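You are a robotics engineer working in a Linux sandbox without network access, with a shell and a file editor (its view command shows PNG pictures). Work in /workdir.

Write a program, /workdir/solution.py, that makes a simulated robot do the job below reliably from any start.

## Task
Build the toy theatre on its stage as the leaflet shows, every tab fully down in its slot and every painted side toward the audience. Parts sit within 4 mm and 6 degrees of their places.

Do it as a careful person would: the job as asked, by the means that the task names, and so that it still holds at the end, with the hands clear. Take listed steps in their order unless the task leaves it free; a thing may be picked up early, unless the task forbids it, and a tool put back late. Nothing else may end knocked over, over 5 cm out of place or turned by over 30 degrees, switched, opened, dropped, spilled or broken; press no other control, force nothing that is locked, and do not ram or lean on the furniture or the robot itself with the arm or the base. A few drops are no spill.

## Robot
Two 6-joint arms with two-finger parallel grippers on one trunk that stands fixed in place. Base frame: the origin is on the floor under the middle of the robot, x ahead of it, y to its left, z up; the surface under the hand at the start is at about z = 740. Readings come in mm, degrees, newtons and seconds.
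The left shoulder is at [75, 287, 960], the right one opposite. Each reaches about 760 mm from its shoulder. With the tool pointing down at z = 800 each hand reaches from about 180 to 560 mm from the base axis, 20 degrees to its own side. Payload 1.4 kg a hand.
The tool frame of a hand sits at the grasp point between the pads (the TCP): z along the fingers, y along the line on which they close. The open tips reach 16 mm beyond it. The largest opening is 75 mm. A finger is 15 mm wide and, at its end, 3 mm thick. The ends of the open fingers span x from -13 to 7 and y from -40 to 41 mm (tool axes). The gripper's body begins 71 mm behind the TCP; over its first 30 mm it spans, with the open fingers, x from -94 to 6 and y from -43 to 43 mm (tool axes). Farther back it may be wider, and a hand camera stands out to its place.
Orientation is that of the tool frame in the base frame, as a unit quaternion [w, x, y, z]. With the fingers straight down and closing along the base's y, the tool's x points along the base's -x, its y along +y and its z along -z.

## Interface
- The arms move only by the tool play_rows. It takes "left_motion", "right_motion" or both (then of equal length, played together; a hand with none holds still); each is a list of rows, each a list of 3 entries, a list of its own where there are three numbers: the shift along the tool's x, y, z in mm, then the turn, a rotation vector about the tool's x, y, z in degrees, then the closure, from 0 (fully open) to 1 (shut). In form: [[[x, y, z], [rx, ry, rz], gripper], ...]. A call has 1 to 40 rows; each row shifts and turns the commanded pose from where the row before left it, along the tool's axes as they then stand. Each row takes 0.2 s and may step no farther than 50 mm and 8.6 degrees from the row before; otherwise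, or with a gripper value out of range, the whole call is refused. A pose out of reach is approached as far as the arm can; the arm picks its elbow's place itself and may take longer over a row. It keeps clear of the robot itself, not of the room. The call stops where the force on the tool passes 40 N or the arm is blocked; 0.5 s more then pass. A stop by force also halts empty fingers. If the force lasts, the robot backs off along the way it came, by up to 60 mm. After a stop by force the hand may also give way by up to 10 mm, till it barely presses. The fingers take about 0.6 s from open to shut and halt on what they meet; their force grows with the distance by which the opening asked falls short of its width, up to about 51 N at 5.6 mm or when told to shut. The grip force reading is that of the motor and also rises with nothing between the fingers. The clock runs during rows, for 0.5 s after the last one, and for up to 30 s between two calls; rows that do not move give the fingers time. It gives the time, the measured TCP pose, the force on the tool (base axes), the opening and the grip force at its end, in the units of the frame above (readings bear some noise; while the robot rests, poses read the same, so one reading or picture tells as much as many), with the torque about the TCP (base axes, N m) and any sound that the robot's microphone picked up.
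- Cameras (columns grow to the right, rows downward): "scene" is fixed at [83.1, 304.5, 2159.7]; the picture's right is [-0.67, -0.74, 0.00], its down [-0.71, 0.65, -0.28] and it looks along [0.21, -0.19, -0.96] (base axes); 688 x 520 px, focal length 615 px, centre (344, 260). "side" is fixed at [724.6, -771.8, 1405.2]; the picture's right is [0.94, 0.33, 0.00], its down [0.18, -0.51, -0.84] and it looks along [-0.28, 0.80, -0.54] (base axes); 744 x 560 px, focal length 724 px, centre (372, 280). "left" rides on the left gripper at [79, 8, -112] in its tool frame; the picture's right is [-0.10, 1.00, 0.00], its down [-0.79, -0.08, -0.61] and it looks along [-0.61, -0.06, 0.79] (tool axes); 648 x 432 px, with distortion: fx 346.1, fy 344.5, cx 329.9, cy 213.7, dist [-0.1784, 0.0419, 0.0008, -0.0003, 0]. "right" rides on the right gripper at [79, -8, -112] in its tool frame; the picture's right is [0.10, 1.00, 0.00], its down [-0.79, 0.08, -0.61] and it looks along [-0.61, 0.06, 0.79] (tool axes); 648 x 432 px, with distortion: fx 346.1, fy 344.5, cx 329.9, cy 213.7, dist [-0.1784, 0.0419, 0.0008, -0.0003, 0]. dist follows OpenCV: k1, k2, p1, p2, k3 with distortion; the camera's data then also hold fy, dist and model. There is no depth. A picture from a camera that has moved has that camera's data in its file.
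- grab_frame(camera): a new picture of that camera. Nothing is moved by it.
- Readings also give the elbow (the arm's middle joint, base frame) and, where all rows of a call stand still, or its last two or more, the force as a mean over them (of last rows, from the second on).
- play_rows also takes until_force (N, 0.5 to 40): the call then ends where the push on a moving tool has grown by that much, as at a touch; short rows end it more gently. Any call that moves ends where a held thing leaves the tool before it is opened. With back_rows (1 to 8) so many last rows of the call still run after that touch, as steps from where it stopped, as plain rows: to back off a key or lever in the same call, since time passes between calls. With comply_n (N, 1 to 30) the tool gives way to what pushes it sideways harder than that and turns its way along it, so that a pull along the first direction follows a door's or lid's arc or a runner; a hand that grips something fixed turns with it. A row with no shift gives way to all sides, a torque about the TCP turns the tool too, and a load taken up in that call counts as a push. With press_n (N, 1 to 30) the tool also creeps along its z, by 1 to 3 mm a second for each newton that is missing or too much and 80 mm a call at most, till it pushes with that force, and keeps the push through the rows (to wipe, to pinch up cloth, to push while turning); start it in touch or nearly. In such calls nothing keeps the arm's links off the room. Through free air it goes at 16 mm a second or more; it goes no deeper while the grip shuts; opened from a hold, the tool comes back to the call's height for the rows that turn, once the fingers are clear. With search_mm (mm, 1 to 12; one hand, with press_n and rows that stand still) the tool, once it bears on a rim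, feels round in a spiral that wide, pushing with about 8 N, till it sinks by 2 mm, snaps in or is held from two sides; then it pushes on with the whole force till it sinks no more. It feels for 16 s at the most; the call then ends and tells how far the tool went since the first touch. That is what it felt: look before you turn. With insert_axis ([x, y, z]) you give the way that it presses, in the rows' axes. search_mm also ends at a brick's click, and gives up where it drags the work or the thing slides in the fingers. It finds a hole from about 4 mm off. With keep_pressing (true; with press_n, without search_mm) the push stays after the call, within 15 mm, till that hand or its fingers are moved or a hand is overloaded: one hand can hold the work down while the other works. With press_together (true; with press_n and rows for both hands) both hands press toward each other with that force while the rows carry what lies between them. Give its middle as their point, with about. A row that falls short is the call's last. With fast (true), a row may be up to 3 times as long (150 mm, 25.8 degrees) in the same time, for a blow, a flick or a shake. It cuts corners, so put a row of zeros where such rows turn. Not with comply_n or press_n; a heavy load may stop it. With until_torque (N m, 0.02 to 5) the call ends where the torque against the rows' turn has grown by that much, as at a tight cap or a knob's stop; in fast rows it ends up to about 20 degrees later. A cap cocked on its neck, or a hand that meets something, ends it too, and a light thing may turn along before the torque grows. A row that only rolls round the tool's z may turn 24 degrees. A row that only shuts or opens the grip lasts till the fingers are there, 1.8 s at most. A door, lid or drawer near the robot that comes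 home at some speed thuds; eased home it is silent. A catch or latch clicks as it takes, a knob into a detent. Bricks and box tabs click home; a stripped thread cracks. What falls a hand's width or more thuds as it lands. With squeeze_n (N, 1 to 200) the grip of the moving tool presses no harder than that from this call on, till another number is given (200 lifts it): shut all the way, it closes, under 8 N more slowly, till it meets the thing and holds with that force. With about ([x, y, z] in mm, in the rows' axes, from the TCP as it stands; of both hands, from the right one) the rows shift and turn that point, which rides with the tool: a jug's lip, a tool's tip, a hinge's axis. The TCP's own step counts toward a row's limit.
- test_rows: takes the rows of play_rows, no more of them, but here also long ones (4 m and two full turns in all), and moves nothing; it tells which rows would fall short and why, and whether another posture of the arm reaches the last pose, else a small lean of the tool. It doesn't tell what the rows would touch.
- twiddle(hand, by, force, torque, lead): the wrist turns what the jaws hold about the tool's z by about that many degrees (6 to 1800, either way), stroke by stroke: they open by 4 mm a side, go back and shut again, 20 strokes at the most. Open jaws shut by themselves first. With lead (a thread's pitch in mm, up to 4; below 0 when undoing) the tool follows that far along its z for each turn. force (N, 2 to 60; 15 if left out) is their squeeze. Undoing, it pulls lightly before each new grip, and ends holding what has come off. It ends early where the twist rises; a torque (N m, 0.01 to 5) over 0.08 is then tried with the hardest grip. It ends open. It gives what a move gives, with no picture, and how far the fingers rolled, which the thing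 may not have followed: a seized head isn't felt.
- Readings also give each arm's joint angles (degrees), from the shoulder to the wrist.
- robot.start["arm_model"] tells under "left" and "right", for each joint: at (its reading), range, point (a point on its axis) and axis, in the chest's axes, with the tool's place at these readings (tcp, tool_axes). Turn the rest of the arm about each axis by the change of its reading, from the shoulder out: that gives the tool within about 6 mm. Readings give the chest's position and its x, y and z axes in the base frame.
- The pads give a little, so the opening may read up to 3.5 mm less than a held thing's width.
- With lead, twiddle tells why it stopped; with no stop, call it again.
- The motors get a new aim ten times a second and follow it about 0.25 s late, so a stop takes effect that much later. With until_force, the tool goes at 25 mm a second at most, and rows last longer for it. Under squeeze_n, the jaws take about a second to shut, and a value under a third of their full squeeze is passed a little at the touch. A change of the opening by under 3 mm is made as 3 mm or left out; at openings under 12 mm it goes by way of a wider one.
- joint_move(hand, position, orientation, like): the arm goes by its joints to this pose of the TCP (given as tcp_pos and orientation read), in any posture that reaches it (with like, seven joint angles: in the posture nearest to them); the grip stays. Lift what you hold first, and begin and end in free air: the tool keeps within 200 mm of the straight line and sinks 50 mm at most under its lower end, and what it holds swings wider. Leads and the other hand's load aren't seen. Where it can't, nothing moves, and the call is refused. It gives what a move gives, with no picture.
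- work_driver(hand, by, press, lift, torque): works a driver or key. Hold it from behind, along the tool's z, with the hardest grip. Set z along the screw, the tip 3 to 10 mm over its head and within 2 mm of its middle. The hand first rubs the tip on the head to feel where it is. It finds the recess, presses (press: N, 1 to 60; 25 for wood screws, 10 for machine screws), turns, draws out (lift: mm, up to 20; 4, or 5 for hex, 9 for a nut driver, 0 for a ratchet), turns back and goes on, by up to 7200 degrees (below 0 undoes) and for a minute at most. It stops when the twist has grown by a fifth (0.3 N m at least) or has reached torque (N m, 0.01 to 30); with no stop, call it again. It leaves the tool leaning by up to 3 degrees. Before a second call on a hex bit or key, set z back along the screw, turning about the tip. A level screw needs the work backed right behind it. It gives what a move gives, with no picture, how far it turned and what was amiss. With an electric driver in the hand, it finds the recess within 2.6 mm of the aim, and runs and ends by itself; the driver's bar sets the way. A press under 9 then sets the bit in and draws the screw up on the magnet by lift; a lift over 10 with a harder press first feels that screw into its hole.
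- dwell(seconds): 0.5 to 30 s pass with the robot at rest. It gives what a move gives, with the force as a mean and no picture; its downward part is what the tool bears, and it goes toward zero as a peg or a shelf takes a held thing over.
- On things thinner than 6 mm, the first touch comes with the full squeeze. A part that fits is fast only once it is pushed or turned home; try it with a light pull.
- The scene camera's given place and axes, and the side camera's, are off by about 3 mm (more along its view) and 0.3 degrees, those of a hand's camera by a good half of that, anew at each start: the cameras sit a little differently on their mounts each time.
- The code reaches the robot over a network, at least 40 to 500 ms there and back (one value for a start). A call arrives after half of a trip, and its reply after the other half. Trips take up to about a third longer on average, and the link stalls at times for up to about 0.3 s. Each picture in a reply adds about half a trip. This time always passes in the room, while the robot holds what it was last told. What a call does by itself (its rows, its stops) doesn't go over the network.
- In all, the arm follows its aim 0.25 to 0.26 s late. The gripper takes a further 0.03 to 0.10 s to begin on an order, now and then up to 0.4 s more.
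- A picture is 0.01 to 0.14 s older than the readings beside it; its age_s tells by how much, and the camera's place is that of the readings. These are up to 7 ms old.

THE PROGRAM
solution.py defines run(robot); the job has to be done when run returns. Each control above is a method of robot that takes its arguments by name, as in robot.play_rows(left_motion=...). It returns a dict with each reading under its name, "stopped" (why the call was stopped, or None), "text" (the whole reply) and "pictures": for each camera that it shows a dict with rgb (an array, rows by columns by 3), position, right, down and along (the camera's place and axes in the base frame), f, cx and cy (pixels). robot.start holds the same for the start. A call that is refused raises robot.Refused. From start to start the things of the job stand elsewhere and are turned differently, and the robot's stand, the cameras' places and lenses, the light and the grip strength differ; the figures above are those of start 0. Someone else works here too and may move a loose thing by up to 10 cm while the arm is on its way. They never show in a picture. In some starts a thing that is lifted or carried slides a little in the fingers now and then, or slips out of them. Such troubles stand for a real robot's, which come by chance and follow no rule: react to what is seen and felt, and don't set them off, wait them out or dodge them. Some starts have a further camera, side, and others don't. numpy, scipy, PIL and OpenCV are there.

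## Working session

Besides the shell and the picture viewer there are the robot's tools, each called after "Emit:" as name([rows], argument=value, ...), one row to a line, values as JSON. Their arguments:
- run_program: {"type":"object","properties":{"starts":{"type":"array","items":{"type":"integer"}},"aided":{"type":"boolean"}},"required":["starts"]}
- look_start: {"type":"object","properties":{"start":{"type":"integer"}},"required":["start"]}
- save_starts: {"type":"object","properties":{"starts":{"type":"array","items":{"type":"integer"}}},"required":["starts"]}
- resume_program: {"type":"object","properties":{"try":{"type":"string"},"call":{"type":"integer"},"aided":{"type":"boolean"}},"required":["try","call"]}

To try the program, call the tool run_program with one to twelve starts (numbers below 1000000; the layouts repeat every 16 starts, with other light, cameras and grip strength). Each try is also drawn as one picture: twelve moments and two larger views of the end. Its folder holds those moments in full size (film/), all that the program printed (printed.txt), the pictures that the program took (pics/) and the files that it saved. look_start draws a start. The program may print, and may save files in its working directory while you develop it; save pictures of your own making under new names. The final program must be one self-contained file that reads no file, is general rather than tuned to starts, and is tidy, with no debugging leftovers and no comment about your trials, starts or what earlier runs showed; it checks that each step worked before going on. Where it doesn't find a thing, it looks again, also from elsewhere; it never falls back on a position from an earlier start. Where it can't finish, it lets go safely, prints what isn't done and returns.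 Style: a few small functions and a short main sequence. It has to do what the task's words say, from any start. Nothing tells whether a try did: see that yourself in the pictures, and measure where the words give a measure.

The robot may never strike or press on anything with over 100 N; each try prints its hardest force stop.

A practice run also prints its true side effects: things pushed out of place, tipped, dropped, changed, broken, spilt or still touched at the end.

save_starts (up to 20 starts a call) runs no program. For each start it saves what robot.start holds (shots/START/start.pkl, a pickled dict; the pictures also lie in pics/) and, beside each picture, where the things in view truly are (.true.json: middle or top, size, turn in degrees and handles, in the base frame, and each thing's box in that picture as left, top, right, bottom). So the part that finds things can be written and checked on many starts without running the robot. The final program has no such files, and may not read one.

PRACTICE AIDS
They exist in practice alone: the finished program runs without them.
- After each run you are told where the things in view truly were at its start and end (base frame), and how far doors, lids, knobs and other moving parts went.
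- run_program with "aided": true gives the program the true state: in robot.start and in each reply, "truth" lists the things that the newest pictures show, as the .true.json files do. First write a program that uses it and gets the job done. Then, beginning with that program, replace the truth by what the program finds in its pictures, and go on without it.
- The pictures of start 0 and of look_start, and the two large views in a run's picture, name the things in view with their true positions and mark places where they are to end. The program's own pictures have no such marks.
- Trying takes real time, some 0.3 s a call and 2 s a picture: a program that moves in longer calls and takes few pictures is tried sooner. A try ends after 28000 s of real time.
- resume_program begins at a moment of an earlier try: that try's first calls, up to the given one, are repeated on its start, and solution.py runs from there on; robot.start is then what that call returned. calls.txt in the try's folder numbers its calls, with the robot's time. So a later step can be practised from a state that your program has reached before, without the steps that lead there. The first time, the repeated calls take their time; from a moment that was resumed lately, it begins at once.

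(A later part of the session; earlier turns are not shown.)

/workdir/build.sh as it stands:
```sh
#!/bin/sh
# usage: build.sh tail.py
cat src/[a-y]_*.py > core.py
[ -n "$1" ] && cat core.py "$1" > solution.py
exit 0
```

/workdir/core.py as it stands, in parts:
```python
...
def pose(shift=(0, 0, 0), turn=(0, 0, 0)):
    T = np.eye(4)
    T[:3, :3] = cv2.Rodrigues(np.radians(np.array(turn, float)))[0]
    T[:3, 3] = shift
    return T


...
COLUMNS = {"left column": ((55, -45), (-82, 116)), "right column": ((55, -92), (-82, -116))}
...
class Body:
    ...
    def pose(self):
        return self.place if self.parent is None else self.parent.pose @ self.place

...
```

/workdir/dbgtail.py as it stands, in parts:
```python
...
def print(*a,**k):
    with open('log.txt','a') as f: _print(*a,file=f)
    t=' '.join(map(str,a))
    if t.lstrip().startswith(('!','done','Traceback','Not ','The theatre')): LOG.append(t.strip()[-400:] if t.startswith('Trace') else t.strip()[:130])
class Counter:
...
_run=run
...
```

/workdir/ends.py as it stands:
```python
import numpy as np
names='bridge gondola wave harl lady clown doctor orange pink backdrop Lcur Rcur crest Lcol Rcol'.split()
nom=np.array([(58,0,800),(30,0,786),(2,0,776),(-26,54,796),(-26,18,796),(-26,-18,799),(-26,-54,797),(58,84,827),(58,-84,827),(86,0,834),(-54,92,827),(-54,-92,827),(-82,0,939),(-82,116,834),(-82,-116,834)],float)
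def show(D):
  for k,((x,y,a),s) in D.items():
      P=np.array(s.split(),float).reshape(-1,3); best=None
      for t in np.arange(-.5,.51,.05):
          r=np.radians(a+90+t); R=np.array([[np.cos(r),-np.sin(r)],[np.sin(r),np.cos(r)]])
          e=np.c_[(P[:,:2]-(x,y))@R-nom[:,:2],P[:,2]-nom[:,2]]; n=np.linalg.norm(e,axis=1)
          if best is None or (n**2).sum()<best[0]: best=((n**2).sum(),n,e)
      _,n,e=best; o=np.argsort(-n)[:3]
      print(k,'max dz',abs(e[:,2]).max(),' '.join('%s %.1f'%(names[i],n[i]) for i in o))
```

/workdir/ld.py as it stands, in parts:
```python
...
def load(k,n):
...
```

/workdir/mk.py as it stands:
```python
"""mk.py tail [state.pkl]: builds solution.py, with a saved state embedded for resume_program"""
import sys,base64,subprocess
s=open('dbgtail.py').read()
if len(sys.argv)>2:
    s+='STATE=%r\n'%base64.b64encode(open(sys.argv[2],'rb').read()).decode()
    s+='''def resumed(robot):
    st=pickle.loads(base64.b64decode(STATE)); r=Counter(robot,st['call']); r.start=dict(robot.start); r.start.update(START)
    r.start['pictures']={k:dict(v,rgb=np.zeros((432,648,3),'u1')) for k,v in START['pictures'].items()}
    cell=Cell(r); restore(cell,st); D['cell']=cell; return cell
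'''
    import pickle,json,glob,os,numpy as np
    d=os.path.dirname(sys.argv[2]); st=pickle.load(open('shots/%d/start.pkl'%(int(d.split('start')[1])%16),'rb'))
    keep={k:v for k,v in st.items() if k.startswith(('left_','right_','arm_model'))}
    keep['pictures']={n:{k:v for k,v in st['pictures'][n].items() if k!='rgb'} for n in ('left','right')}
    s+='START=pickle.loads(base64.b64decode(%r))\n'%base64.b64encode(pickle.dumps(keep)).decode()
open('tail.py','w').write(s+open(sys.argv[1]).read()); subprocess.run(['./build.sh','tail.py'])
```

Emit:
run_program(starts=[198,200,201,202,203,204,207,208,209,210,213,215])

```text
start 198: the program ran to its end; ended at 1881 s after 605 calls; force stops 0; side effects: none; picture: runs/045_start198/film.png
truly, at the start (base frame, mm): toy stage middle [429.0, 57.0, 760.0], turned -90.0 degrees; cream bridge middle [406.0, 389.0, 795.0], turned -90.0 degrees; black gondola middle [351.0, 287.0, 781.0], turned -90.0 degrees; teal wave strip middle [296.0, 381.0, 771.0], turned -90.0 degrees; red harlequin figure middle [347.0, -253.0, 791.0], turned -90.0 degrees; pink lady figure middle [347.0, -309.0, 791.0], turned -90.0 degrees; white clown figure middle [348.0, -141.0, 794.0], turned -90.0 degrees; black doctor figure middle [348.0, -198.0, 792.0], turned -90.0 degrees; orange house middle [461.0, 268.0, 822.0], turned -90.0 degrees; pink house middle [461.0, 358.0, 822.0], turned -90.0 degrees; blue backdrop middle [518.0, 338.0, 829.0], turned -90.0 degrees; left red curtain middle [513.0, -156.0, 822.0], turned -90.0 degrees; right red curtain middle [512.0, -236.0, 822.0], turned -90.0 degrees; gold mask crest middle [292.0, -225.0, 784.0], turned -90.0 degrees; striped column middle [457.0, -271.0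, 829.0], turned -90.0 degrees; striped column middle [457.0, -318.0, 829.0], turned -90.0 degrees
truly, at the end (base frame, mm): toy stage middle [429.0, 57.0, 760.0], turned -90.0 degrees; cream bridge middle [488.0, 56.0, 800.0], turned -90.0 degrees; black gondola middle [459.0, 56.0, 786.0], turned -91.0 degrees; teal wave strip middle [431.0, 56.0, 776.0], turned -91.0 degrees; red harlequin figure middle [404.0, 111.0, 796.0], turned -90.0 degrees; pink lady figure middle [403.0, 74.0, 796.0], turned -90.0 degrees; white clown figure middle [403.0, 38.0, 799.0], turned -90.0 degrees; black doctor figure middle [403.0, 2.0, 797.0], turned -90.0 degrees; orange house middle [488.0, 140.0, 827.0], turned -91.0 degrees; pink house middle [487.0, -28.0, 827.0], turned -91.0 degrees; blue backdrop middle [515.0, 56.0, 834.0], turned -91.0 degrees; left red curtain middle [379.0, 149.0, 827.0], turned -90.0 degrees; right red curtain middle [375.0, -35.0, 827.0], turned -90.0 degrees; gold mask crest middle [348.0, 57.0, 939.0], turned -90.0 degrees; striped column middle [348.0, 173.0, 834.0], turned -91.0 degrees; striped column middle [347.0, -59.0, 834.0], turned -91.0 degrees
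The theatre is built.

start 200: the program ran to its end; ended at 2486 s after 838 calls; force stops 0; side effects: none; picture: runs/045_start200/film.png
truly, at the start (base frame, mm): toy stage middle [484.0, 132.0, 760.0], turned -90.0 degrees; cream bridge middle [460.0, 464.0, 795.0], turned -90.0 degrees; black gondola middle [405.0, 361.0, 781.0], turned -90.0 degrees; teal wave strip middle [350.0, 456.0, 771.0], turned -90.0 degrees; red harlequin figure middle [404.0, -178.0, 791.0], turned -90.0 degrees; pink lady figure middle [404.0, -235.0, 791.0], turned -90.0 degrees; white clown figure middle [404.0, -67.0, 794.0], turned -90.0 degrees; black doctor figure middle [404.0, -123.0, 792.0], turned -90.0 degrees; orange house middle [515.0, 344.0, 822.0], turned -90.0 degrees; pink house middle [515.0, 434.0, 822.0], turned -90.0 degrees; blue backdrop middle [572.0, 414.0, 829.0], turned -90.0 degrees; left red curtain middle [569.0, -80.0, 822.0], turned -90.0 degrees; right red curtain middle [569.0, -160.0, 822.0], turned -90.0 degrees; gold mask crest middle [349.0, -150.0, 784.0], turned -90.0 degrees; striped column middle [514.0, -195.0, 829.0], turned -90.0 degrees; striped column middle [514.0, -242.0, 829.0], turned -90.0 degrees
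truly, at the end (base frame, mm): toy stage middle [454.0, 132.0, 760.0], turned -91.0 degrees; cream bridge middle [512.0, 132.0, 800.0], turned -90.0 degrees; black gondola middle [484.0, 131.0, 786.0], turned -91.0 degrees; teal wave strip middle [456.0, 132.0, 776.0], turned -91.0 degrees; red harlequin figure middle [428.0, 186.0, 796.0], turned -91.0 degrees; pink lady figure middle [428.0, 150.0, 796.0], turned -91.0 degrees; white clown figure middle [428.0, 114.0, 799.0], turned -90.0 degrees; black doctor figure middle [427.0, 78.0, 797.0], turned -91.0 degrees; orange house middle [513.0, 215.0, 827.0], turned -91.0 degrees; pink house middle [507.0, 48.0, 827.0], turned -91.0 degrees; blue backdrop middle [540.0, 131.0, 834.0], turned -91.0 degrees; left red curtain middle [401.0, 225.0, 827.0], turned -90.0 degrees; right red curtain middle [399.0, 41.0, 827.0], turned -91.0 degrees; gold mask crest middle [372.0, 133.0, 939.0], turned -91.0 degrees; striped column middle [373.0, 249.0, 834.0], turned -92.0 degrees; striped column middle [371.0, 17.0, 834.0], turned -85.0 degrees
The theatre is built.

start 201: the program ran to its end; ended at 1992 s after 646 calls; force stops 0; side effects: none; picture: runs/045_start201/film.png
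truly, at the start (base frame, mm): toy stage middle [439.0, -2.0, 760.0], turned -91.0 degrees; cream bridge middle [420.0, 331.0, 795.0], turned -91.0 degrees; black gondola middle [363.0, 229.0, 781.0], turned -91.0 degrees; teal wave strip middle [310.0, 324.0, 771.0], turned -91.0 degrees; red harlequin figure middle [355.0, -311.0, 791.0], turned -91.0 degrees; pink lady figure middle [354.0, -367.0, 791.0], turned -91.0 degrees; white clown figure middle [356.0, -199.0, 794.0], turned -91.0 degrees; black doctor figure middle [355.0, -255.0, 792.0], turned -91.0 degrees; orange house middle [473.0, 210.0, 822.0], turned -91.0 degrees; pink house middle [474.0, 300.0, 822.0], turned -91.0 degrees; blue backdrop middle [531.0, 279.0, 829.0], turned -91.0 degrees; left red curtain middle [521.0, -215.0, 822.0], turned -91.0 degrees; right red curtain middle [520.0, -295.0, 822.0], turned -91.0 degrees; gold mask crest middle [300.0, -282.0, 784.0], turned -91.0 degrees; striped column middle [464.0, -329.0, 829.0], turned -91.0 degrees; striped column middle [464.0, -376.0, 829.0], turned -91.0 degrees
truly, at the end (base frame, mm): toy stage middle [410.0, -1.0, 760.0], turned -92.0 degrees; cream bridge middle [468.0, -3.0, 800.0], turned -92.0 degrees; black gondola middle [440.0, -3.0, 786.0], turned -91.0 degrees; teal wave strip middle [412.0, -1.0, 776.0], turned -92.0 degrees; red harlequin figure middle [385.0, 54.0, 796.0], turned -92.0 degrees; pink lady figure middle [385.0, 17.0, 796.0], turned -92.0 degrees; white clown figure middle [383.0, -19.0, 799.0], turned -92.0 degrees; black doctor figure middle [382.0, -55.0, 797.0], turned -92.0 degrees; orange house middle [470.0, 81.0, 827.0], turned -92.0 degrees; pink house middle [466.0, -87.0, 827.0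], turned -92.0 degrees; blue backdrop middle [496.0, -4.0, 834.0], turned -92.0 degrees; left red curtain middle [359.0, 92.0, 827.0], turned -92.0 degrees; right red curtain middle [354.0, -92.0, 827.0], turned -91.0 degrees; gold mask crest middle [329.0, 2.0, 939.0], turned -92.0 degrees; striped column middle [331.0, 117.0, 834.0], turned -96.0 degrees; striped column middle [325.0, -114.0, 834.0], turned -91.0 degrees
The theatre is built.

start 202: the program ran to its end; ended at 2356 s after 824 calls; force stops 0; side effects: none; picture: runs/045_start202/film.png
truly, at the start (base frame, mm): toy stage middle [523.0, 52.0, 760.0], turned -90.0 degrees; cream bridge middle [496.0, 384.0, 795.0], turned -90.0 degrees; black gondola middle [441.0, 281.0, 781.0], turned -90.0 degrees; teal wave strip middle [386.0, 374.0, 771.0], turned -90.0 degrees; red harlequin figure middle [446.0, -259.0, 791.0], turned -90.0 degrees; pink lady figure middle [446.0, -315.0, 791.0], turned -90.0 degrees; white clown figure middle [445.0, -147.0, 794.0], turned -90.0 degrees; black doctor figure middle [446.0, -204.0, 792.0], turned -90.0 degrees; orange house middle [552.0, 264.0, 822.0], turned -90.0 degrees; pink house middle [551.0, 354.0, 822.0], turned -90.0 degrees; blue backdrop middle [608.0, 335.0, 829.0], turned -90.0 degrees; left red curtain middle [610.0, -159.0, 822.0], turned -90.0 degrees; right red curtain middle [611.0, -239.0, 822.0], turned -90.0 degrees; gold mask crest middle [391.0, -231.0, 784.0], turned -90.0 degrees; striped column middle [556.0, -275.0, 829.0], turned -90.0 degrees; striped column middle [557.0, -322.0, 829.0], turned -90.0 degrees
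truly, at the end (base frame, mm): toy stage middle [494.0, 54.0, 760.0], turned -90.0 degrees; cream bridge middle [552.0, 54.0, 800.0], turned -90.0 degrees; black gondola middle [524.0, 53.0, 786.0], turned -90.0 degrees; teal wave strip middle [496.0, 53.0, 776.0], turned -90.0 degrees; red harlequin figure middle [467.0, 108.0, 796.0], turned -89.0 degrees; pink lady figure middle [468.0, 71.0, 796.0], turned -89.0 degrees; white clown figure middle [468.0, 35.0, 799.0], turned -89.0 degrees; black doctor figure middle [468.0, -1.0, 797.0], turned -90.0 degrees; orange house middle [551.0, 138.0, 827.0], turned -90.0 degrees; pink house middle [553.0, -29.0, 827.0], turned -90.0 degrees; blue backdrop middle [580.0, 54.0, 834.0], turned -90.0 degrees; left red curtain middle [442.0, 146.0, 827.0], turned -90.0 degrees; right red curtain middle [437.0, -38.0, 827.0], turned -90.0 degrees; gold mask crest middle [412.0, 54.0, 939.0], turned -89.0 degrees; striped column middle [411.0, 169.0, 834.0], turned -89.0 degrees; striped column middle [413.0, -63.0, 834.0], turned -89.0 degrees
The theatre is built.

start 203: the program ran to its end; ended at 2082 s after 697 calls; force stops 0; side effects: none; picture: runs/045_start203/film.png
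truly, at the start (base frame, mm): toy stage middle [439.0, 112.0, 760.0], turned -90.0 degrees; cream bridge middle [415.0, 444.0, 795.0], turned -90.0 degrees; black gondola middle [360.0, 342.0, 781.0], turned -90.0 degrees; teal wave strip middle [305.0, 436.0, 771.0], turned -90.0 degrees; red harlequin figure middle [357.0, -198.0, 791.0], turned -90.0 degrees; pink lady figure middle [357.0, -254.0, 791.0], turned -90.0 degrees; white clown figure middle [358.0, -86.0, 794.0], turned -90.0 degrees; black doctor figure middle [358.0, -143.0, 792.0], turned -90.0 degrees; orange house middle [469.0, 324.0, 822.0], turned -90.0 degrees; pink house middle [470.0, 414.0, 822.0], turned -90.0 degrees; blue backdrop middle [526.0, 393.0, 829.0], turned -90.0 degrees; left red curtain middle [523.0, -101.0, 822.0], turned -90.0 degrees; right red curtain middle [522.0, -180.0, 822.0], turned -90.0 degrees; gold mask crest middle [303.0, -170.0, 784.0], turned -90.0 degrees; striped column middle [467.0, -215.0, 829.0], turned -90.0 degrees; striped column middle [467.0, -262.0, 829.0], turned -90.0 degrees
truly, at the end (base frame, mm): toy stage middle [439.0, 112.0, 760.0], turned -90.0 degrees; cream bridge middle [497.0, 112.0, 800.0], turned -90.0 degrees; black gondola middle [469.0, 112.0, 786.0], turned -90.0 degrees; teal wave strip middle [441.0, 112.0, 776.0], turned -91.0 degrees; red harlequin figure middle [413.0, 166.0, 796.0], turned -90.0 degrees; pink lady figure middle [413.0, 130.0, 796.0], turned -90.0 degrees; white clown figure middle [413.0, 94.0, 799.0], turned -90.0 degrees; black doctor figure middle [413.0, 58.0, 797.0], turned -90.0 degrees; orange house middle [498.0, 196.0, 827.0], turned -90.0 degrees; pink house middle [500.0, 28.0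, 827.0], turned -90.0 degrees; blue backdrop middle [528.0, 112.0, 834.0], turned -90.0 degrees; left red curtain middle [386.0, 205.0, 827.0], turned -91.0 degrees; right red curtain middle [384.0, 21.0, 827.0], turned -90.0 degrees; gold mask crest middle [357.0, 112.0, 939.0], turned -90.0 degrees; striped column middle [357.0, 229.0, 834.0], turned -107.0 degrees; striped column middle [356.0, -3.0, 834.0], turned -105.0 degrees
set_part left curtain: the left curtain is not seen where it should be
set_part left curtain: it does not go into its place
The theatre is built.

start 204: the program ran to its end; ended at 2834 s after 1045 calls; force stops 0; side effects: none; picture: runs/045_start204/film.png
truly, at the start (base frame, mm): toy stage middle [530.0, 111.0, 760.0], turned -89.0 degrees; cream bridge middle [499.0, 443.0, 795.0], turned -89.0 degrees; black gondola middle [446.0, 339.0, 781.0], turned -89.0 degrees; teal wave strip middle [389.0, 433.0, 771.0], turned -89.0 degrees; red harlequin figure middle [455.0, -200.0, 791.0], turned -89.0 degrees; pink lady figure middle [455.0, -257.0, 791.0], turned -89.0 degrees; white clown figure middle [453.0, -89.0, 794.0], turned -89.0 degrees; black doctor figure middle [454.0, -145.0, 792.0], turned -89.0 degrees; orange house middle [556.0, 323.0, 822.0], turned -89.0 degrees; pink house middle [555.0, 414.0, 822.0], turned -89.0 degrees; blue backdrop middle [612.0, 394.0, 829.0], turned -89.0 degrees; left red curtain middle [618.0, -100.0, 822.0], turned -89.0 degrees; right red curtain middle [619.0, -179.0, 822.0], turned -89.0 degrees; gold mask crest middle [399.0, -173.0, 784.0], turned -89.0 degrees; striped column middle [565.0, -215.0, 829.0], turned -89.0 degrees; striped column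 middle [566.0, -262.0, 829.0], turned -89.0 degrees
truly, at the end (base frame, mm): toy stage middle [497.0, 112.0, 760.0], turned -89.0 degrees; cream bridge middle [555.0, 114.0, 800.0], turned -89.0 degrees; black gondola middle [527.0, 112.0, 786.0], turned -89.0 degrees; teal wave strip middle [499.0, 112.0, 776.0], turned -89.0 degrees; red harlequin figure middle [469.0, 165.0, 796.0], turned -88.0 degrees; pink lady figure middle [470.0, 129.0, 796.0], turned -89.0 degrees; white clown figure middle [471.0, 93.0, 799.0], turned -89.0 degrees; black doctor figure middle [472.0, 57.0, 797.0], turned -88.0 degrees; orange house middle [553.0, 197.0, 827.0], turned -89.0 degrees; pink house middle [560.0, 30.0, 827.0], turned -89.0 degrees; blue backdrop middle [581.0, 114.0, 834.0], turned -89.0 degrees; left red curtain middle [444.0, 203.0, 827.0], turned -89.0 degrees; right red curtain middle [448.0, 20.0, 827.0], turned -89.0 degrees; gold mask crest middle [415.0, 110.0, 939.0], turned -89.0 degrees; striped column middle [412.0, 226.0, 834.0], turned -91.0 degrees; striped column middle [418.0, -6.0, 834.0], turned -82.0 degrees
The theatre is built.

start 207: the program ran to its end; ended at 1777 s after 505 calls; force stops 0; side effects: none; picture: runs/045_start207/film.png
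truly, at the start (base frame, mm): toy stage middle [377.0, 71.0, 760.0], turned -89.0 degrees; cream bridge middle [346.0, 402.0, 795.0], turned -89.0 degrees; black gondola middle [293.0, 299.0, 781.0], turned -89.0 degrees; teal wave strip middle [236.0, 392.0, 771.0], turned -89.0 degrees; red harlequin figure middle [303.0, -241.0, 791.0], turned -89.0 degrees; pink lady figure middle [304.0, -297.0, 791.0], turned -89.0 degrees; white clown figure middle [301.0, -129.0, 794.0], turned -89.0 degrees; black doctor figure middle [302.0, -186.0, 792.0], turned -89.0 degrees; orange house middle [403.0, 283.0, 822.0], turned -89.0 degrees; pink house middle [401.0, 373.0, 822.0], turned -89.0 degrees; blue backdrop middle [458.0, 354.0, 829.0], turned -89.0 degrees; left red curtain middle [466.0, -140.0, 822.0], turned -89.0 degrees; right red curtain middle [467.0, -220.0, 822.0], turned -89.0 degrees; gold mask crest middle [247.0, -214.0, 784.0], turned -89.0 degrees; striped column middle [413.0, -256.0, 829.0], turned -89.0 degrees; striped column middle [414.0, -303.0, 829.0], turned -89.0 degrees
truly, at the end (base frame, mm): toy stage middle [377.0, 71.0, 760.0], turned -89.0 degrees; cream bridge middle [435.0, 71.0, 800.0], turned -89.0 degrees; black gondola middle [407.0, 70.0, 786.0], turned -89.0 degrees; teal wave strip middle [379.0, 70.0, 776.0], turned -89.0 degrees; red harlequin figure middle [350.0, 124.0, 796.0], turned -89.0 degrees; pink lady figure middle [351.0, 87.0, 796.0], turned -89.0 degrees; white clown figure middle [351.0, 52.0, 799.0], turned -89.0 degrees; black doctor figure middle [352.0, 15.0, 797.0], turned -89.0 degrees; orange house middle [430.0, 155.0, 827.0], turned -89.0 degrees; pink house middle [439.0, -13.0, 827.0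], turned -89.0 degrees; blue backdrop middle [463.0, 72.0, 834.0], turned -89.0 degrees; left red curtain middle [321.0, 161.0, 827.0], turned -89.0 degrees; right red curtain middle [325.0, -22.0, 827.0], turned -89.0 degrees; gold mask crest middle [295.0, 69.0, 939.0], turned -89.0 degrees; striped column middle [293.0, 185.0, 834.0], turned -89.0 degrees; striped column middle [297.0, -47.0, 834.0], turned -90.0 degrees
The theatre is built.

start 208: the program ran to its end; ended at 2351 s after 788 calls; force stops 0; side effects: none; picture: runs/045_start208/film.png
truly, at the start (base frame, mm): toy stage middle [485.0, 40.0, 760.0], turned -90.0 degrees; cream bridge middle [460.0, 372.0, 795.0], turned -90.0 degrees; black gondola middle [405.0, 270.0, 781.0], turned -90.0 degrees; teal wave strip middle [350.0, 364.0, 771.0], turned -90.0 degrees; red harlequin figure middle [405.0, -270.0, 791.0], turned -90.0 degrees; pink lady figure middle [405.0, -326.0, 791.0], turned -90.0 degrees; white clown figure middle [405.0, -158.0, 794.0], turned -90.0 degrees; black doctor figure middle [405.0, -215.0, 792.0], turned -90.0 degrees; orange house middle [515.0, 252.0, 822.0], turned -90.0 degrees; pink house middle [515.0, 342.0, 822.0], turned -90.0 degrees; blue backdrop middle [572.0, 322.0, 829.0], turned -90.0 degrees; left red curtain middle [570.0, -172.0, 822.0], turned -90.0 degrees; right red curtain middle [570.0, -252.0, 822.0], turned -90.0 degrees; gold mask crest middle [350.0, -242.0, 784.0], turned -90.0 degrees; striped column middle [515.0, -287.0, 829.0], turned -90.0 degrees; striped column middle [515.0, -334.0, 829.0], turned -90.0 degrees
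truly, at the end (base frame, mm): toy stage middle [460.0, 36.0, 760.0], turned -89.0 degrees; cream bridge middle [518.0, 37.0, 800.0], turned -89.0 degrees; black gondola middle [490.0, 36.0, 786.0], turned -89.0 degrees; teal wave strip middle [461.0, 36.0, 776.0], turned -89.0 degrees; red harlequin figure middle [433.0, 90.0, 796.0], turned -89.0 degrees; pink lady figure middle [434.0, 54.0, 796.0], turned -89.0 degrees; white clown figure middle [434.0, 18.0, 799.0], turned -89.0 degrees; black doctor figure middle [434.0, -19.0, 797.0], turned -89.0 degrees; orange house middle [517.0, 121.0, 827.0], turned -89.0 degrees; pink house middle [519.0, -47.0, 827.0], turned -89.0 degrees; blue backdrop middle [546.0, 37.0, 834.0], turned -89.0 degrees; left red curtain middle [401.0, 128.0, 827.0], turned -89.0 degrees; right red curtain middle [407.0, -56.0, 827.0], turned -89.0 degrees; gold mask crest middle [378.0, 36.0, 939.0], turned -89.0 degrees; striped column middle [376.0, 152.0, 834.0], turned -89.0 degrees; striped column middle [379.0, -80.0, 834.0], turned -87.0 degrees
The theatre is built.

start 209: the program ran to its end; ended at 1728 s after 510 calls; force stops 0; side effects: none; picture: runs/045_start209/film.png
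truly, at the start (base frame, mm): toy stage middle [388.0, 21.0, 760.0], turned -92.0 degrees; cream bridge middle [371.0, 354.0, 795.0], turned -92.0 degrees; black gondola middle [314.0, 253.0, 781.0], turned -92.0 degrees; teal wave strip middle [261.0, 348.0, 771.0], turned -92.0 degrees; red harlequin figure middle [299.0, -287.0, 791.0], turned -92.0 degrees; pink lady figure middle [298.0, -343.0, 791.0], turned -92.0 degrees; white clown figure middle [302.0, -175.0, 794.0], turned -92.0 degrees; black doctor figure middle [301.0, -232.0, 792.0], turned -92.0 degrees; orange house middle [423.0, 232.0, 822.0], turned -92.0 degrees; pink house middle [426.0, 322.0, 822.0], turned -92.0 degrees; blue backdrop middle [482.0, 301.0, 829.0], turned -92.0 degrees; left red curtain middle [467.0, -193.0, 822.0], turned -92.0 degrees; right red curtain middle [465.0, -273.0, 822.0], turned -92.0 degrees; gold mask crest middle [245.0, -257.0, 784.0], turned -92.0 degrees; striped column middle [409.0, -307.0, 829.0], turned -92.0 degrees; striped column middle [408.0, -354.0, 829.0], turned -92.0 degrees
truly, at the end (base frame, mm): toy stage middle [388.0, 21.0, 760.0], turned -92.0 degrees; cream bridge middle [446.0, 19.0, 800.0], turned -91.0 degrees; black gondola middle [418.0, 19.0, 786.0], turned -91.0 degrees; teal wave strip middle [390.0, 20.0, 776.0], turned -92.0 degrees; red harlequin figure middle [363.0, 76.0, 796.0], turned -92.0 degrees; pink lady figure middle [362.0, 39.0, 796.0], turned -92.0 degrees; white clown figure middle [361.0, 3.0, 799.0], turned -92.0 degrees; black doctor figure middle [360.0, -33.0, 797.0], turned -92.0 degrees; orange house middle [448.0, 103.0, 827.0], turned -91.0 degrees; pink house middle [440.0, -65.0, 827.0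], turned -92.0 degrees; blue backdrop middle [476.0, 18.0, 834.0], turned -92.0 degrees; left red curtain middle [336.0, 115.0, 827.0], turned -91.0 degrees; right red curtain middle [331.0, -69.0, 827.0], turned -92.0 degrees; gold mask crest middle [306.0, 23.0, 939.0], turned -92.0 degrees; striped column middle [309.0, 139.0, 834.0], turned -91.0 degrees; striped column middle [302.0, -93.0, 834.0], turned -92.0 degrees
The theatre is built.

start 210: the program ran to its end; ended at 2354 s after 827 calls; force stops 0; side effects: none; picture: runs/045_start210/film.png
truly, at the start (base frame, mm): toy stage middle [490.0, -4.0, 760.0], turned -90.0 degrees; cream bridge middle [466.0, 328.0, 795.0], turned -90.0 degrees; black gondola middle [411.0, 225.0, 781.0], turned -90.0 degrees; teal wave strip middle [356.0, 320.0, 771.0], turned -90.0 degrees; red harlequin figure middle [410.0, -314.0, 791.0], turned -90.0 degrees; pink lady figure middle [409.0, -370.0, 791.0], turned -90.0 degrees; white clown figure middle [410.0, -203.0, 794.0], turned -90.0 degrees; black doctor figure middle [410.0, -259.0, 792.0], turned -90.0 degrees; orange house middle [521.0, 208.0, 822.0], turned -90.0 degrees; pink house middle [521.0, 298.0, 822.0], turned -90.0 degrees; blue backdrop middle [577.0, 278.0, 829.0], turned -90.0 degrees; left red curtain middle [575.0, -216.0, 822.0], turned -90.0 degrees; right red curtain middle [575.0, -296.0, 822.0], turned -90.0 degrees; gold mask crest middle [355.0, -286.0, 784.0], turned -90.0 degrees; striped column middle [519.0, -331.0, 829.0], turned -90.0 degrees; striped column middle [519.0, -378.0, 829.0], turned -90.0 degrees
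truly, at the end (base frame, mm): toy stage middle [470.0, -6.0, 760.0], turned -95.0 degrees; cream bridge middle [527.0, -11.0, 800.0], turned -95.0 degrees; black gondola middle [499.0, -9.0, 786.0], turned -95.0 degrees; teal wave strip middle [472.0, -6.0, 776.0], turned -95.0 degrees; red harlequin figure middle [449.0, 50.0, 796.0], turned -95.0 degrees; pink lady figure middle [445.0, 14.0, 796.0], turned -95.0 degrees; white clown figure middle [442.0, -23.0, 799.0], turned -95.0 degrees; black doctor figure middle [439.0, -58.0, 797.0], turned -95.0 degrees; orange house middle [535.0, 72.0, 827.0], turned -95.0 degrees; pink house middle [520.0, -95.0, 827.0], turned -95.0 degrees; blue backdrop middle [556.0, -14.0, 834.0], turned -95.0 degrees; left red curtain middle [421.0, 90.0, 827.0], turned -95.0 degrees; right red curtain middle [408.0, -93.0, 827.0], turned -95.0 degrees; gold mask crest middle [388.0, 1.0, 939.0], turned -95.0 degrees; striped column middle [398.0, 117.0, 834.0], turned -92.0 degrees; striped column middle [378.0, -114.0, 834.0], turned -95.0 degrees
The theatre is built.

start 213: the program ran to its end; ended at 1926 s after 639 calls; force stops 0; side effects: none; picture: runs/045_start213/film.png
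truly, at the start (base frame, mm): toy stage middle [446.0, -85.0, 760.0], turned -90.0 degrees; cream bridge middle [421.0, 247.0, 795.0], turned -90.0 degrees; black gondola middle [366.0, 145.0, 781.0], turned -90.0 degrees; teal wave strip middle [311.0, 239.0, 771.0], turned -90.0 degrees; red harlequin figure middle [365.0, -395.0, 791.0], turned -90.0 degrees; pink lady figure middle [365.0, -451.0, 791.0], turned -90.0 degrees; white clown figure middle [366.0, -283.0, 794.0], turned -90.0 degrees; black doctor figure middle [365.0, -339.0, 792.0], turned -90.0 degrees; orange house middle [476.0, 127.0, 822.0], turned -90.0 degrees; pink house middle [476.0, 217.0, 822.0], turned -90.0 degrees; blue backdrop middle [533.0, 197.0, 829.0], turned -90.0 degrees; left red curtain middle [531.0, -297.0, 822.0], turned -90.0 degrees; right red curtain middle [530.0, -376.0, 822.0], turned -90.0 degrees; gold mask crest middle [310.0, -366.0, 784.0], turned -90.0 degrees; striped column middle [475.0, -412.0, 829.0], turned -90.0 degrees; striped column middle [475.0, -459.0, 829.0], turned -90.0 degrees
truly, at the end (base frame, mm): toy stage middle [446.0, -85.0, 760.0], turned -90.0 degrees; cream bridge middle [504.0, -85.0, 800.0], turned -90.0 degrees; black gondola middle [476.0, -85.0, 786.0], turned -90.0 degrees; teal wave strip middle [448.0, -86.0, 776.0], turned -90.0 degrees; red harlequin figure middle [420.0, -31.0, 796.0], turned -90.0 degrees; pink lady figure middle [420.0, -68.0, 796.0], turned -90.0 degrees; white clown figure middle [420.0, -103.0, 799.0], turned -90.0 degrees; black doctor figure middle [420.0, -140.0, 797.0], turned -90.0 degrees; orange house middle [504.0, -1.0, 827.0], turned -90.0 degrees; pink house middle [504.0,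 -169.0, 827.0], turned -90.0 degrees; blue backdrop middle [532.0, -85.0, 834.0], turned -90.0 degrees; left red curtain middle [392.0, 7.0, 827.0], turned -90.0 degrees; right red curtain middle [392.0, -177.0, 827.0], turned -90.0 degrees; gold mask crest middle [365.0, -84.0, 939.0], turned -90.0 degrees; striped column middle [364.0, 31.0, 834.0], turned -90.0 degrees; striped column middle [364.0, -201.0, 834.0], turned -91.0 degrees
The theatre is built.

start 215: the program ran to its end; ended at 2349 s after 777 calls; force stops 0; side effects: none; picture: runs/045_start215/film.png
truly, at the start (base frame, mm): toy stage middle [480.0, 154.0, 760.0], turned -90.0 degrees; cream bridge middle [453.0, 485.0, 795.0], turned -90.0 degrees; black gondola middle [399.0, 383.0, 781.0], turned -90.0 degrees; teal wave strip middle [343.0, 476.0, 771.0], turned -90.0 degrees; red harlequin figure middle [402.0, -157.0, 791.0], turned -90.0 degrees; pink lady figure middle [402.0, -213.0, 791.0], turned -90.0 degrees; white clown figure middle [402.0, -45.0, 794.0], turned -90.0 degrees; black doctor figure middle [402.0, -102.0, 792.0], turned -90.0 degrees; orange house middle [509.0, 366.0, 822.0], turned -90.0 degrees; pink house middle [509.0, 456.0, 822.0], turned -90.0 degrees; blue backdrop middle [565.0, 436.0, 829.0], turned -90.0 degrees; left red curtain middle [567.0, -58.0, 822.0], turned -90.0 degrees; right red curtain middle [567.0, -138.0, 822.0], turned -90.0 degrees; gold mask crest middle [347.0, -129.0, 784.0], turned -90.0 degrees; striped column middle [512.0, -173.0, 829.0], turned -90.0 degrees; striped column middle [513.0, -220.0, 829.0], turned -90.0 degrees
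truly, at the end (base frame, mm): toy stage middle [447.0, 153.0, 760.0], turned -89.0 degrees; cream bridge middle [505.0, 154.0, 800.0], turned -89.0 degrees; black gondola middle [477.0, 153.0, 786.0], turned -89.0 degrees; teal wave strip middle [449.0, 153.0, 776.0], turned -89.0 degrees; red harlequin figure middle [420.0, 207.0, 796.0], turned -89.0 degrees; pink lady figure middle [421.0, 171.0, 796.0], turned -89.0 degrees; white clown figure middle [421.0, 134.0, 799.0], turned -89.0 degrees; black doctor figure middle [422.0, 98.0, 797.0], turned -89.0 degrees; orange house middle [504.0, 238.0, 827.0], turned -89.0 degrees; pink house middle [502.0, 70.0, 827.0], turned -89.0 degrees; blue backdrop middle [533.0, 154.0, 834.0], turned -89.0 degrees; left red curtain middle [392.0, 245.0, 827.0], turned -89.0 degrees; right red curtain middle [394.0, 61.0, 827.0], turned -89.0 degrees; gold mask crest middle [366.0, 152.0, 939.0], turned -89.0 degrees; striped column middle [364.0, 268.0, 834.0], turned -89.0 degrees; striped column middle [367.0, 36.0, 834.0], turned -74.0 degrees
The theatre is built.
```

```bash
cd /workdir; python3 - <<'E'
from ends import show
show({198:((429,57,-90),"488 56 800 459 56 786 431 56 776 404 111 796 403 74 796 403 38 799 403 2 797 488 140 827 487 -28 827 515 56 834 379 149 827 375 -35 827 348 57 939 348 173 834 347 -59 834"),
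200:((454,132,-91),"512 132 800 484 131 786 456 132 776 428 186 796 428 150 796 428 114 799 427 78 797 513 215 827 507 48 827 540 131 834 401 225 827 399 41 827 372 133 939 373 249 834 371 17 834"),
201:((410,-1,-92),"468 -3 800 440 -3 786 412 -1 776 385 54 796 385 17 796 383 -19 799 382 -55 797 470 81 827 466 -87 827 496 -4 834 359 92 827 354 -92 827 329 2 939 331 117 834 325 -114 834"),
202:((494,54,-90),"552 54 800 524 53 786 496 53 776 467 108 796 468 71 796 468 35 799 468 -1 797 551 138 827 553 -29 827 580 54 834 442 146 827 437 -38 827 412 54 939 411 169 834 413 -63 834"),
203:((439,112,-90),"497 112 800 469 112 786 441 112 776 413 166 796 413 130 796 413 94 799 413 58 797 498 196 827 500 28 827 528 112 834 386 205 827 384 21 827 357 112 939 357 229 834 356 -3 834"),
204:((497,112,-89),"555 114 800 527 112 786 499 112 776 469 165 796 470 129 796 471 93 799 472 57 797 553 197 827 560 30 827 581 114 834 444 203 827 448 20 827 415 110 939 412 226 834 418 -6 834"),
207:((377,71,-89),"435 71 800 407 70 786 379 70 776 350 124 796 351 87 796 351 52 799 352 15 797 430 155 827 439 -13 827 463 72 834 321 161 827 325 -22 827 295 69 939 293 185 834 297 -47 834"),
208:((460,36,-89),"518 37 800 490 36 786 461 36 776 433 90 796 434 54 796 434 18 799 434 -19 797 517 121 827 519 -47 827 546 37 834 401 128 827 407 -56 827 378 36 939 376 152 834 379 -80 834"),
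209:((388,21,-92),"446 19 800 418 19 786 390 20 776 363 76 796 362 39 796 361 3 799 360 -33 797 448 103 827 440 -65 827 476 18 834 336 115 827 331 -69 827 306 23 939 309 139 834 302 -93 834"),
210:((470,-6,-95),"527 -11 800 499 -9 786 472 -6 776 449 50 796 445 14 796 442 -23 799 439 -58 797 535 72 827 520 -95 827 556 -14 834 421 90 827 408 -93 827 388 1 939 398 117 834 378 -114 834"),
213:((446,-85,-90),"504 -85 800 476 -85 786 448 -86 776 420 -31 796 420 -68 796 420 -103 799 420 -140 797 504 -1 827 504 -169 827 532 -85 834 392 7 827 392 -177 827 365 -84 939 364 31 834 364 -201 834"),
215:((447,153,-89),"505 154 800 477 153 786 449 153 776 420 207 796 421 171 796 421 134 799 422 98 797 504 238 827 502 70 827 533 154 834 392 245 827 394 61 827 366 152 939 364 268 834 367 36 834")})
E
cat mont039.py
```

```text
198 max dz 0.0 Lcur 3.3 doctor 1.3 clown 1.2
200 max dz 0.0 pink 4.0 harl 0.8 bridge 0.8
201 max dz 0.0 crest 1.2 gondola 1.2 doctor 0.9
202 max dz 0.0 Rcur 3.2 Lcur 2.2 pink 1.2
203 max dz 0.0 pink 3.3 backdrop 3.0 Lcur 1.1
204 max dz 0.0 Lcur 3.4 Rcur 2.9 pink 2.9
207 max dz 0.0 orange 3.3 pink 2.5 gondola 1.7
208 max dz 0.0 Lcur 3.9 Lcol 1.2 Rcol 1.1
209 max dz 0.0 pink 3.3 backdrop 2.1 gondola 1.1
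210 max dz 0.0 Lcur 3.1 clown 1.4 gondola 1.0
213 max dz 0.0 crest 1.4 wave 1.0 doctor 1.0
215 max dz 0.0 pink 3.8 crest 1.0 Rcol 0.9
import glob,json,numpy as np,cv2,sys
from ends039 import D
tiles=[]
for k,((x,y,a),s) in D.items():
    files=sorted(glob.glob('runs/039_start%d/pics/*.png'%k),key=lambda f:int(f.split('/')[-1].split('_')[0]))
    best=None
    for f in files[-30:]:
        if 'scene' in f or 'side' in f: continue
        j=json.load(open(f[:-3]+'json')); j=j.get('camera',j)
        p=np.array(j['position']); 
        t=np.array((x-110,y,900))-p; d=np.linalg.norm(t); u=t/d
        sc=u@np.array(j['along'])*2+u[0]
        if u[0]>0.5 and u@np.array(j['along'])>0.85 and p[2]>880: best=f
    im=cv2.imread(best); cv2.putText(im,'%d %s'%(k,best.split('/')[-1]),(5,25),0,0.8,(0,255,255),2); tiles.append(im)
for i in (0,1):
    t=tiles[6*i:6*i+6]; cv2.imwrite('v/m039_%d.png'%i,np.vstack([np.hstack(t[j:j+2]) for j in (0,2,4)]))
```

```bash
cd /workdir; f=$(ls shots/0/pics/*scene*.true.json | head -1); python3 -c "
import json,sys
j=json.load(open('$f')); j=j if isinstance(j,list) else j.get('things',j)
for t in j:
    if any(k in str(t) for k in ('column','pink house','stage')): print(t)
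"; ls runs/045_start203/pics | tail -30; ls runs/045_start203
```

```text
{'name': 'toy stage', 'centre': [485.0, 40.0, 760.0], 'size': [270.0, 200.0, 22.0], 'yaw': -90.0, 'tilt': 0, 'foot_top_z': [749.0, 771.0], 'box': [245, 170, 385, 302]}
{'name': 'pink house', 'centre': [515.0, 342.0, 822.0], 'size': [59.0, 3.0, 137.0], 'yaw': -90.0, 'tilt': 0, 'foot_top_z': [754.0, 891.0], 'box': [187, 288, 218, 315]}
{'name': 'striped column', 'centre': [515.0, -287.0, 829.0], 'size': [21.0, 21.0, 150.0], 'yaw': -90.0, 'tilt': 0, 'foot_top_z': [754.0, 904.0], 'box': [401, 113, 415, 146]}
{'name': 'striped column', 'centre': [515.0, -334.0, 829.0], 'size': [21.0, 21.0, 150.0], 'yaw': -90.0, 'tilt': 0, 'foot_top_z': [754.0, 904.0], 'box': [414, 101, 429, 135]}
688_left.json
688_left.png
693_left.json
693_left.png
695_left.json
695_left.png
705_left.json
705_left.png
706_right.json
706_right.png
709_left.json
709_left.png
710_right.json
710_right.png
717_left.json
717_left.png
718_right.json
718_right.png
724_left.json
724_left.png
742_left.json
742_left.png
747_left.json
747_left.png
750_right.json
750_right.png
756_scene.json
756_scene.png
757_scene.json
757_scene.png
calls.txt
film
film.png
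pics
printed.txt
solution.py
```

```bash
cd /workdir; cat > mont.py <<'E'
import glob,json,numpy as np,cv2,sys
run=sys.argv[1]; LAY=[(485,40),(388,21),(490,-4),(392,112),(388,46),(446,-85),(429,57),(480,154),(484,132),(439,-2),(523,52),(439,112),(529,111),(431,18),(386,22),(377,71)]
tiles=[]
for d in sorted(glob.glob('runs/%s_*'%run)):
    k=int(d.split('start')[1]); x,y=LAY[k%16]; x-=30*(x>450)
    files=sorted(glob.glob(d+'/pics/*.png'),key=lambda f:int(f.split('/')[-1].split('_')[0]))
    c=[]
    for f in [f for f in files if 'scene' not in f and 'side' not in f][-6:]:
        j=json.load(open(f[:-3]+'json')); j=j.get('camera',j); p=np.array(j['position'])
        t=np.array((x-40,y,840))-p; u=t/np.linalg.norm(t)
        if u[0]>0.4 and u@np.array(j['along'])>0.85: c.append((u[0],f))
    best=max(c[-2:])[1]
    im=cv2.imread(best); im=cv2.convertScaleAbs(im,alpha=1.35); cv2.putText(im,'%d %s'%(k,best.split('/')[-1]),(5,420),0,0.8,(0,255,255),2); tiles.append(im)
for i in (0,1):
    t=tiles[6*i:6*i+6]; cv2.imwrite('v/m%s_%d.png'%(run,i),np.vstack([np.hstack(t[j:j+2]) for j in (0,2,4)]))
E
python3 mont.py 045; ls v/m045*
```

```text
v/m045_0.png
v/m045_1.png
```

View /workdir/v/m045_0.png

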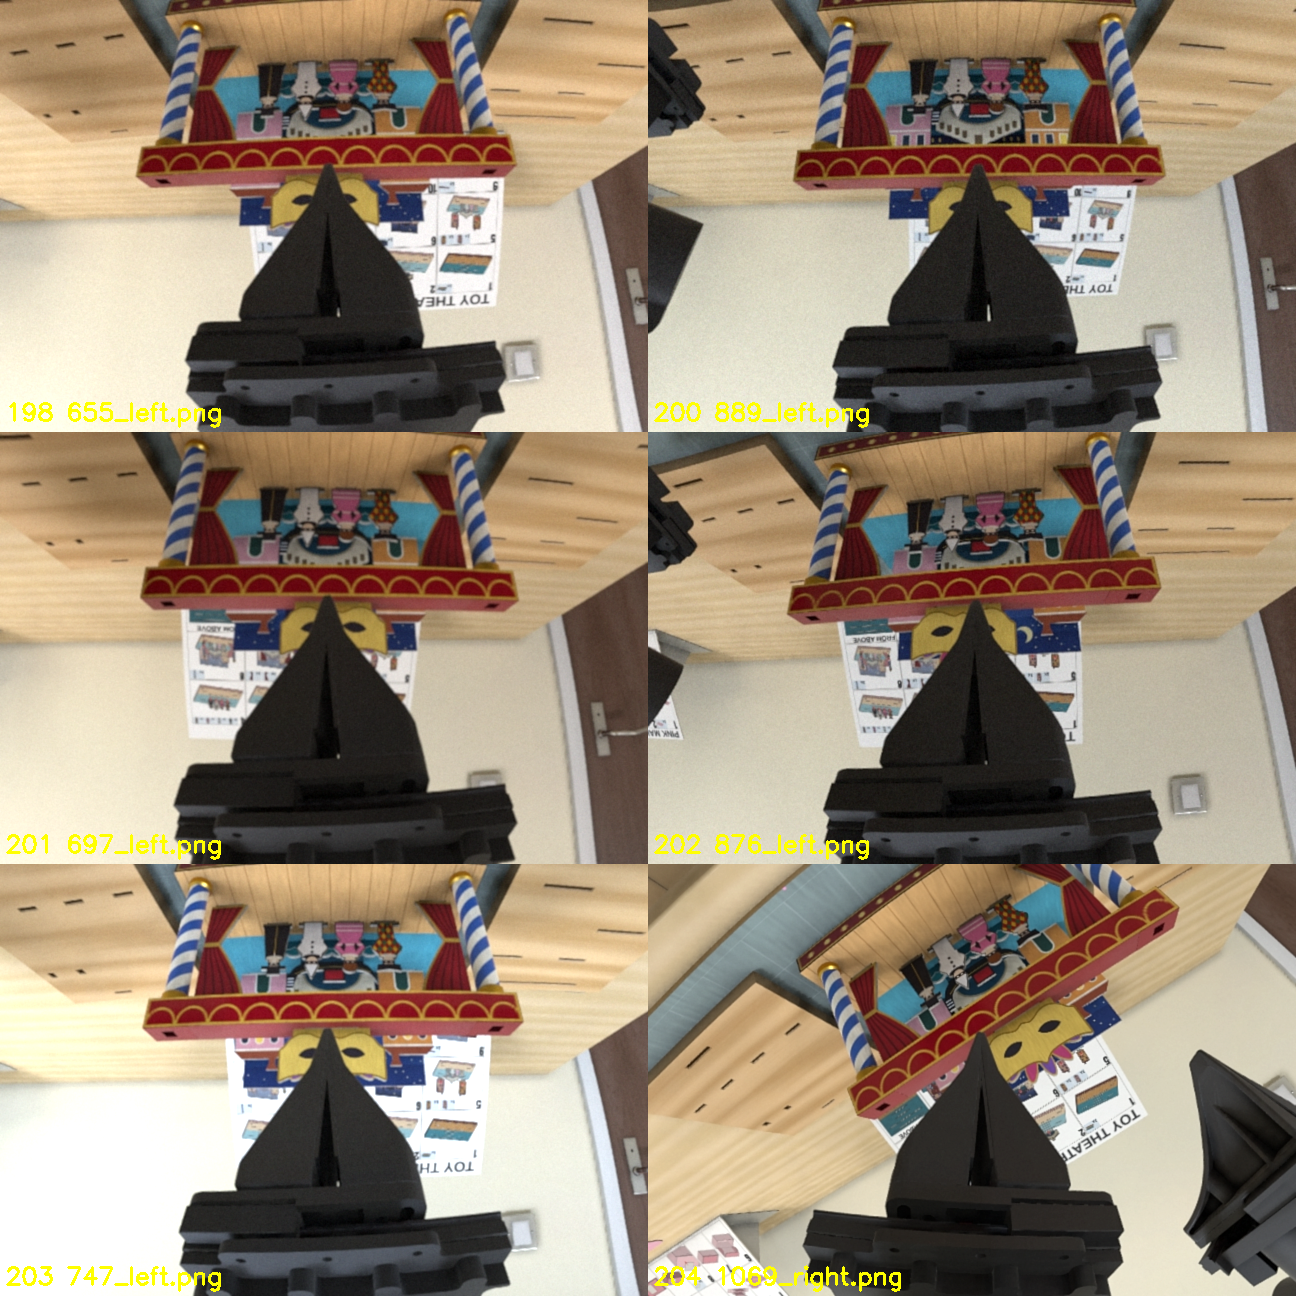

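View /workdir/v/m045_1.png

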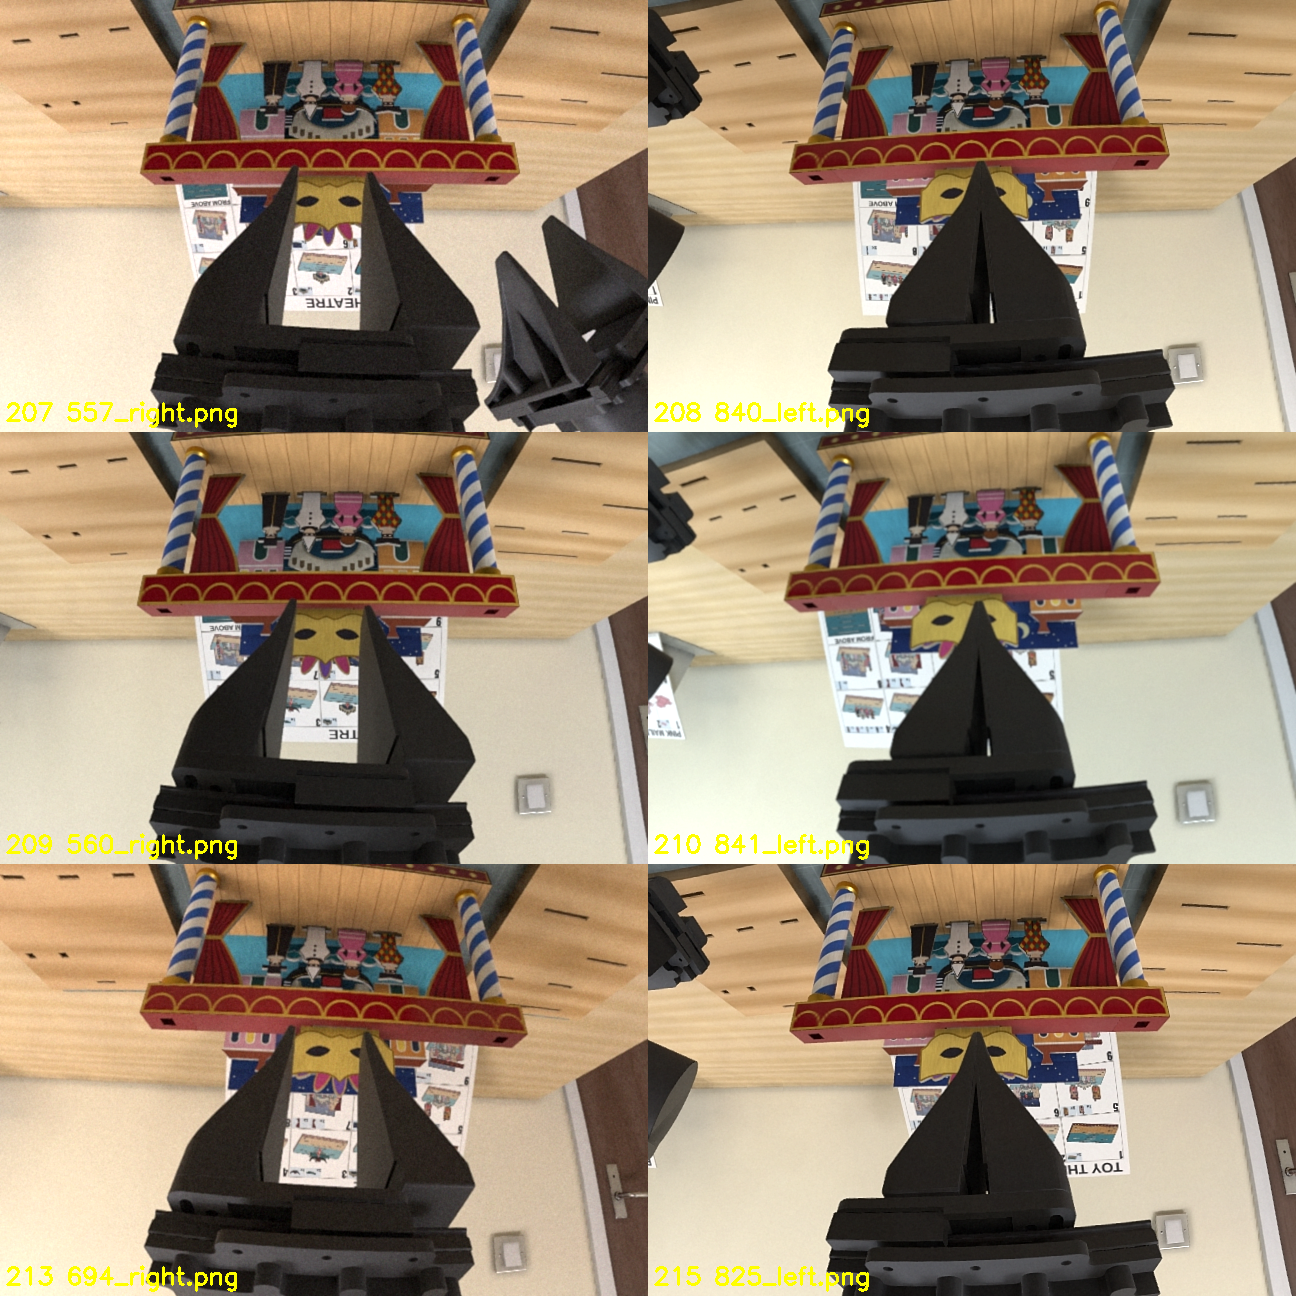

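```bash
cd /workdir; cat > tail7.py <<'E'
YAW={}
class Spy(Counter):
    def __getattr__(s,k):
        f=Counter.__getattr__(s,k)
        def g(**kw):
            r=f(**kw); cell=D['cell']
            for t in (r.get('truth') or []) if cell else []:
                if t['name']=='striped column':
                    n=min(COLUMNS,key=lambda n:norm((cell.kit.parts[n].pose@cell.kit.parts[n].middle)[:3,3]-t['centre']))
                elif t['name'] in('toy stage',): n='stage'
                else: continue
                v=t['yaw']+90
                if abs(v-YAW.get(n,99))>=1.5:
                    YAW[n]=v; print('   YAW c%d %s %s %.0f tilt %s'%(s.n,k[:4],n,v,t.get('tilt')),t['centre'],[f.name for f in traceback.extract_stack()[:-1] if len(f.name)>1][-5:])
            return r
        return g
def main(robot): _run(Spy(robot))
E
python3 mk.py tail7.py; python3 -c "import solution"
```

```text
(no output)
```

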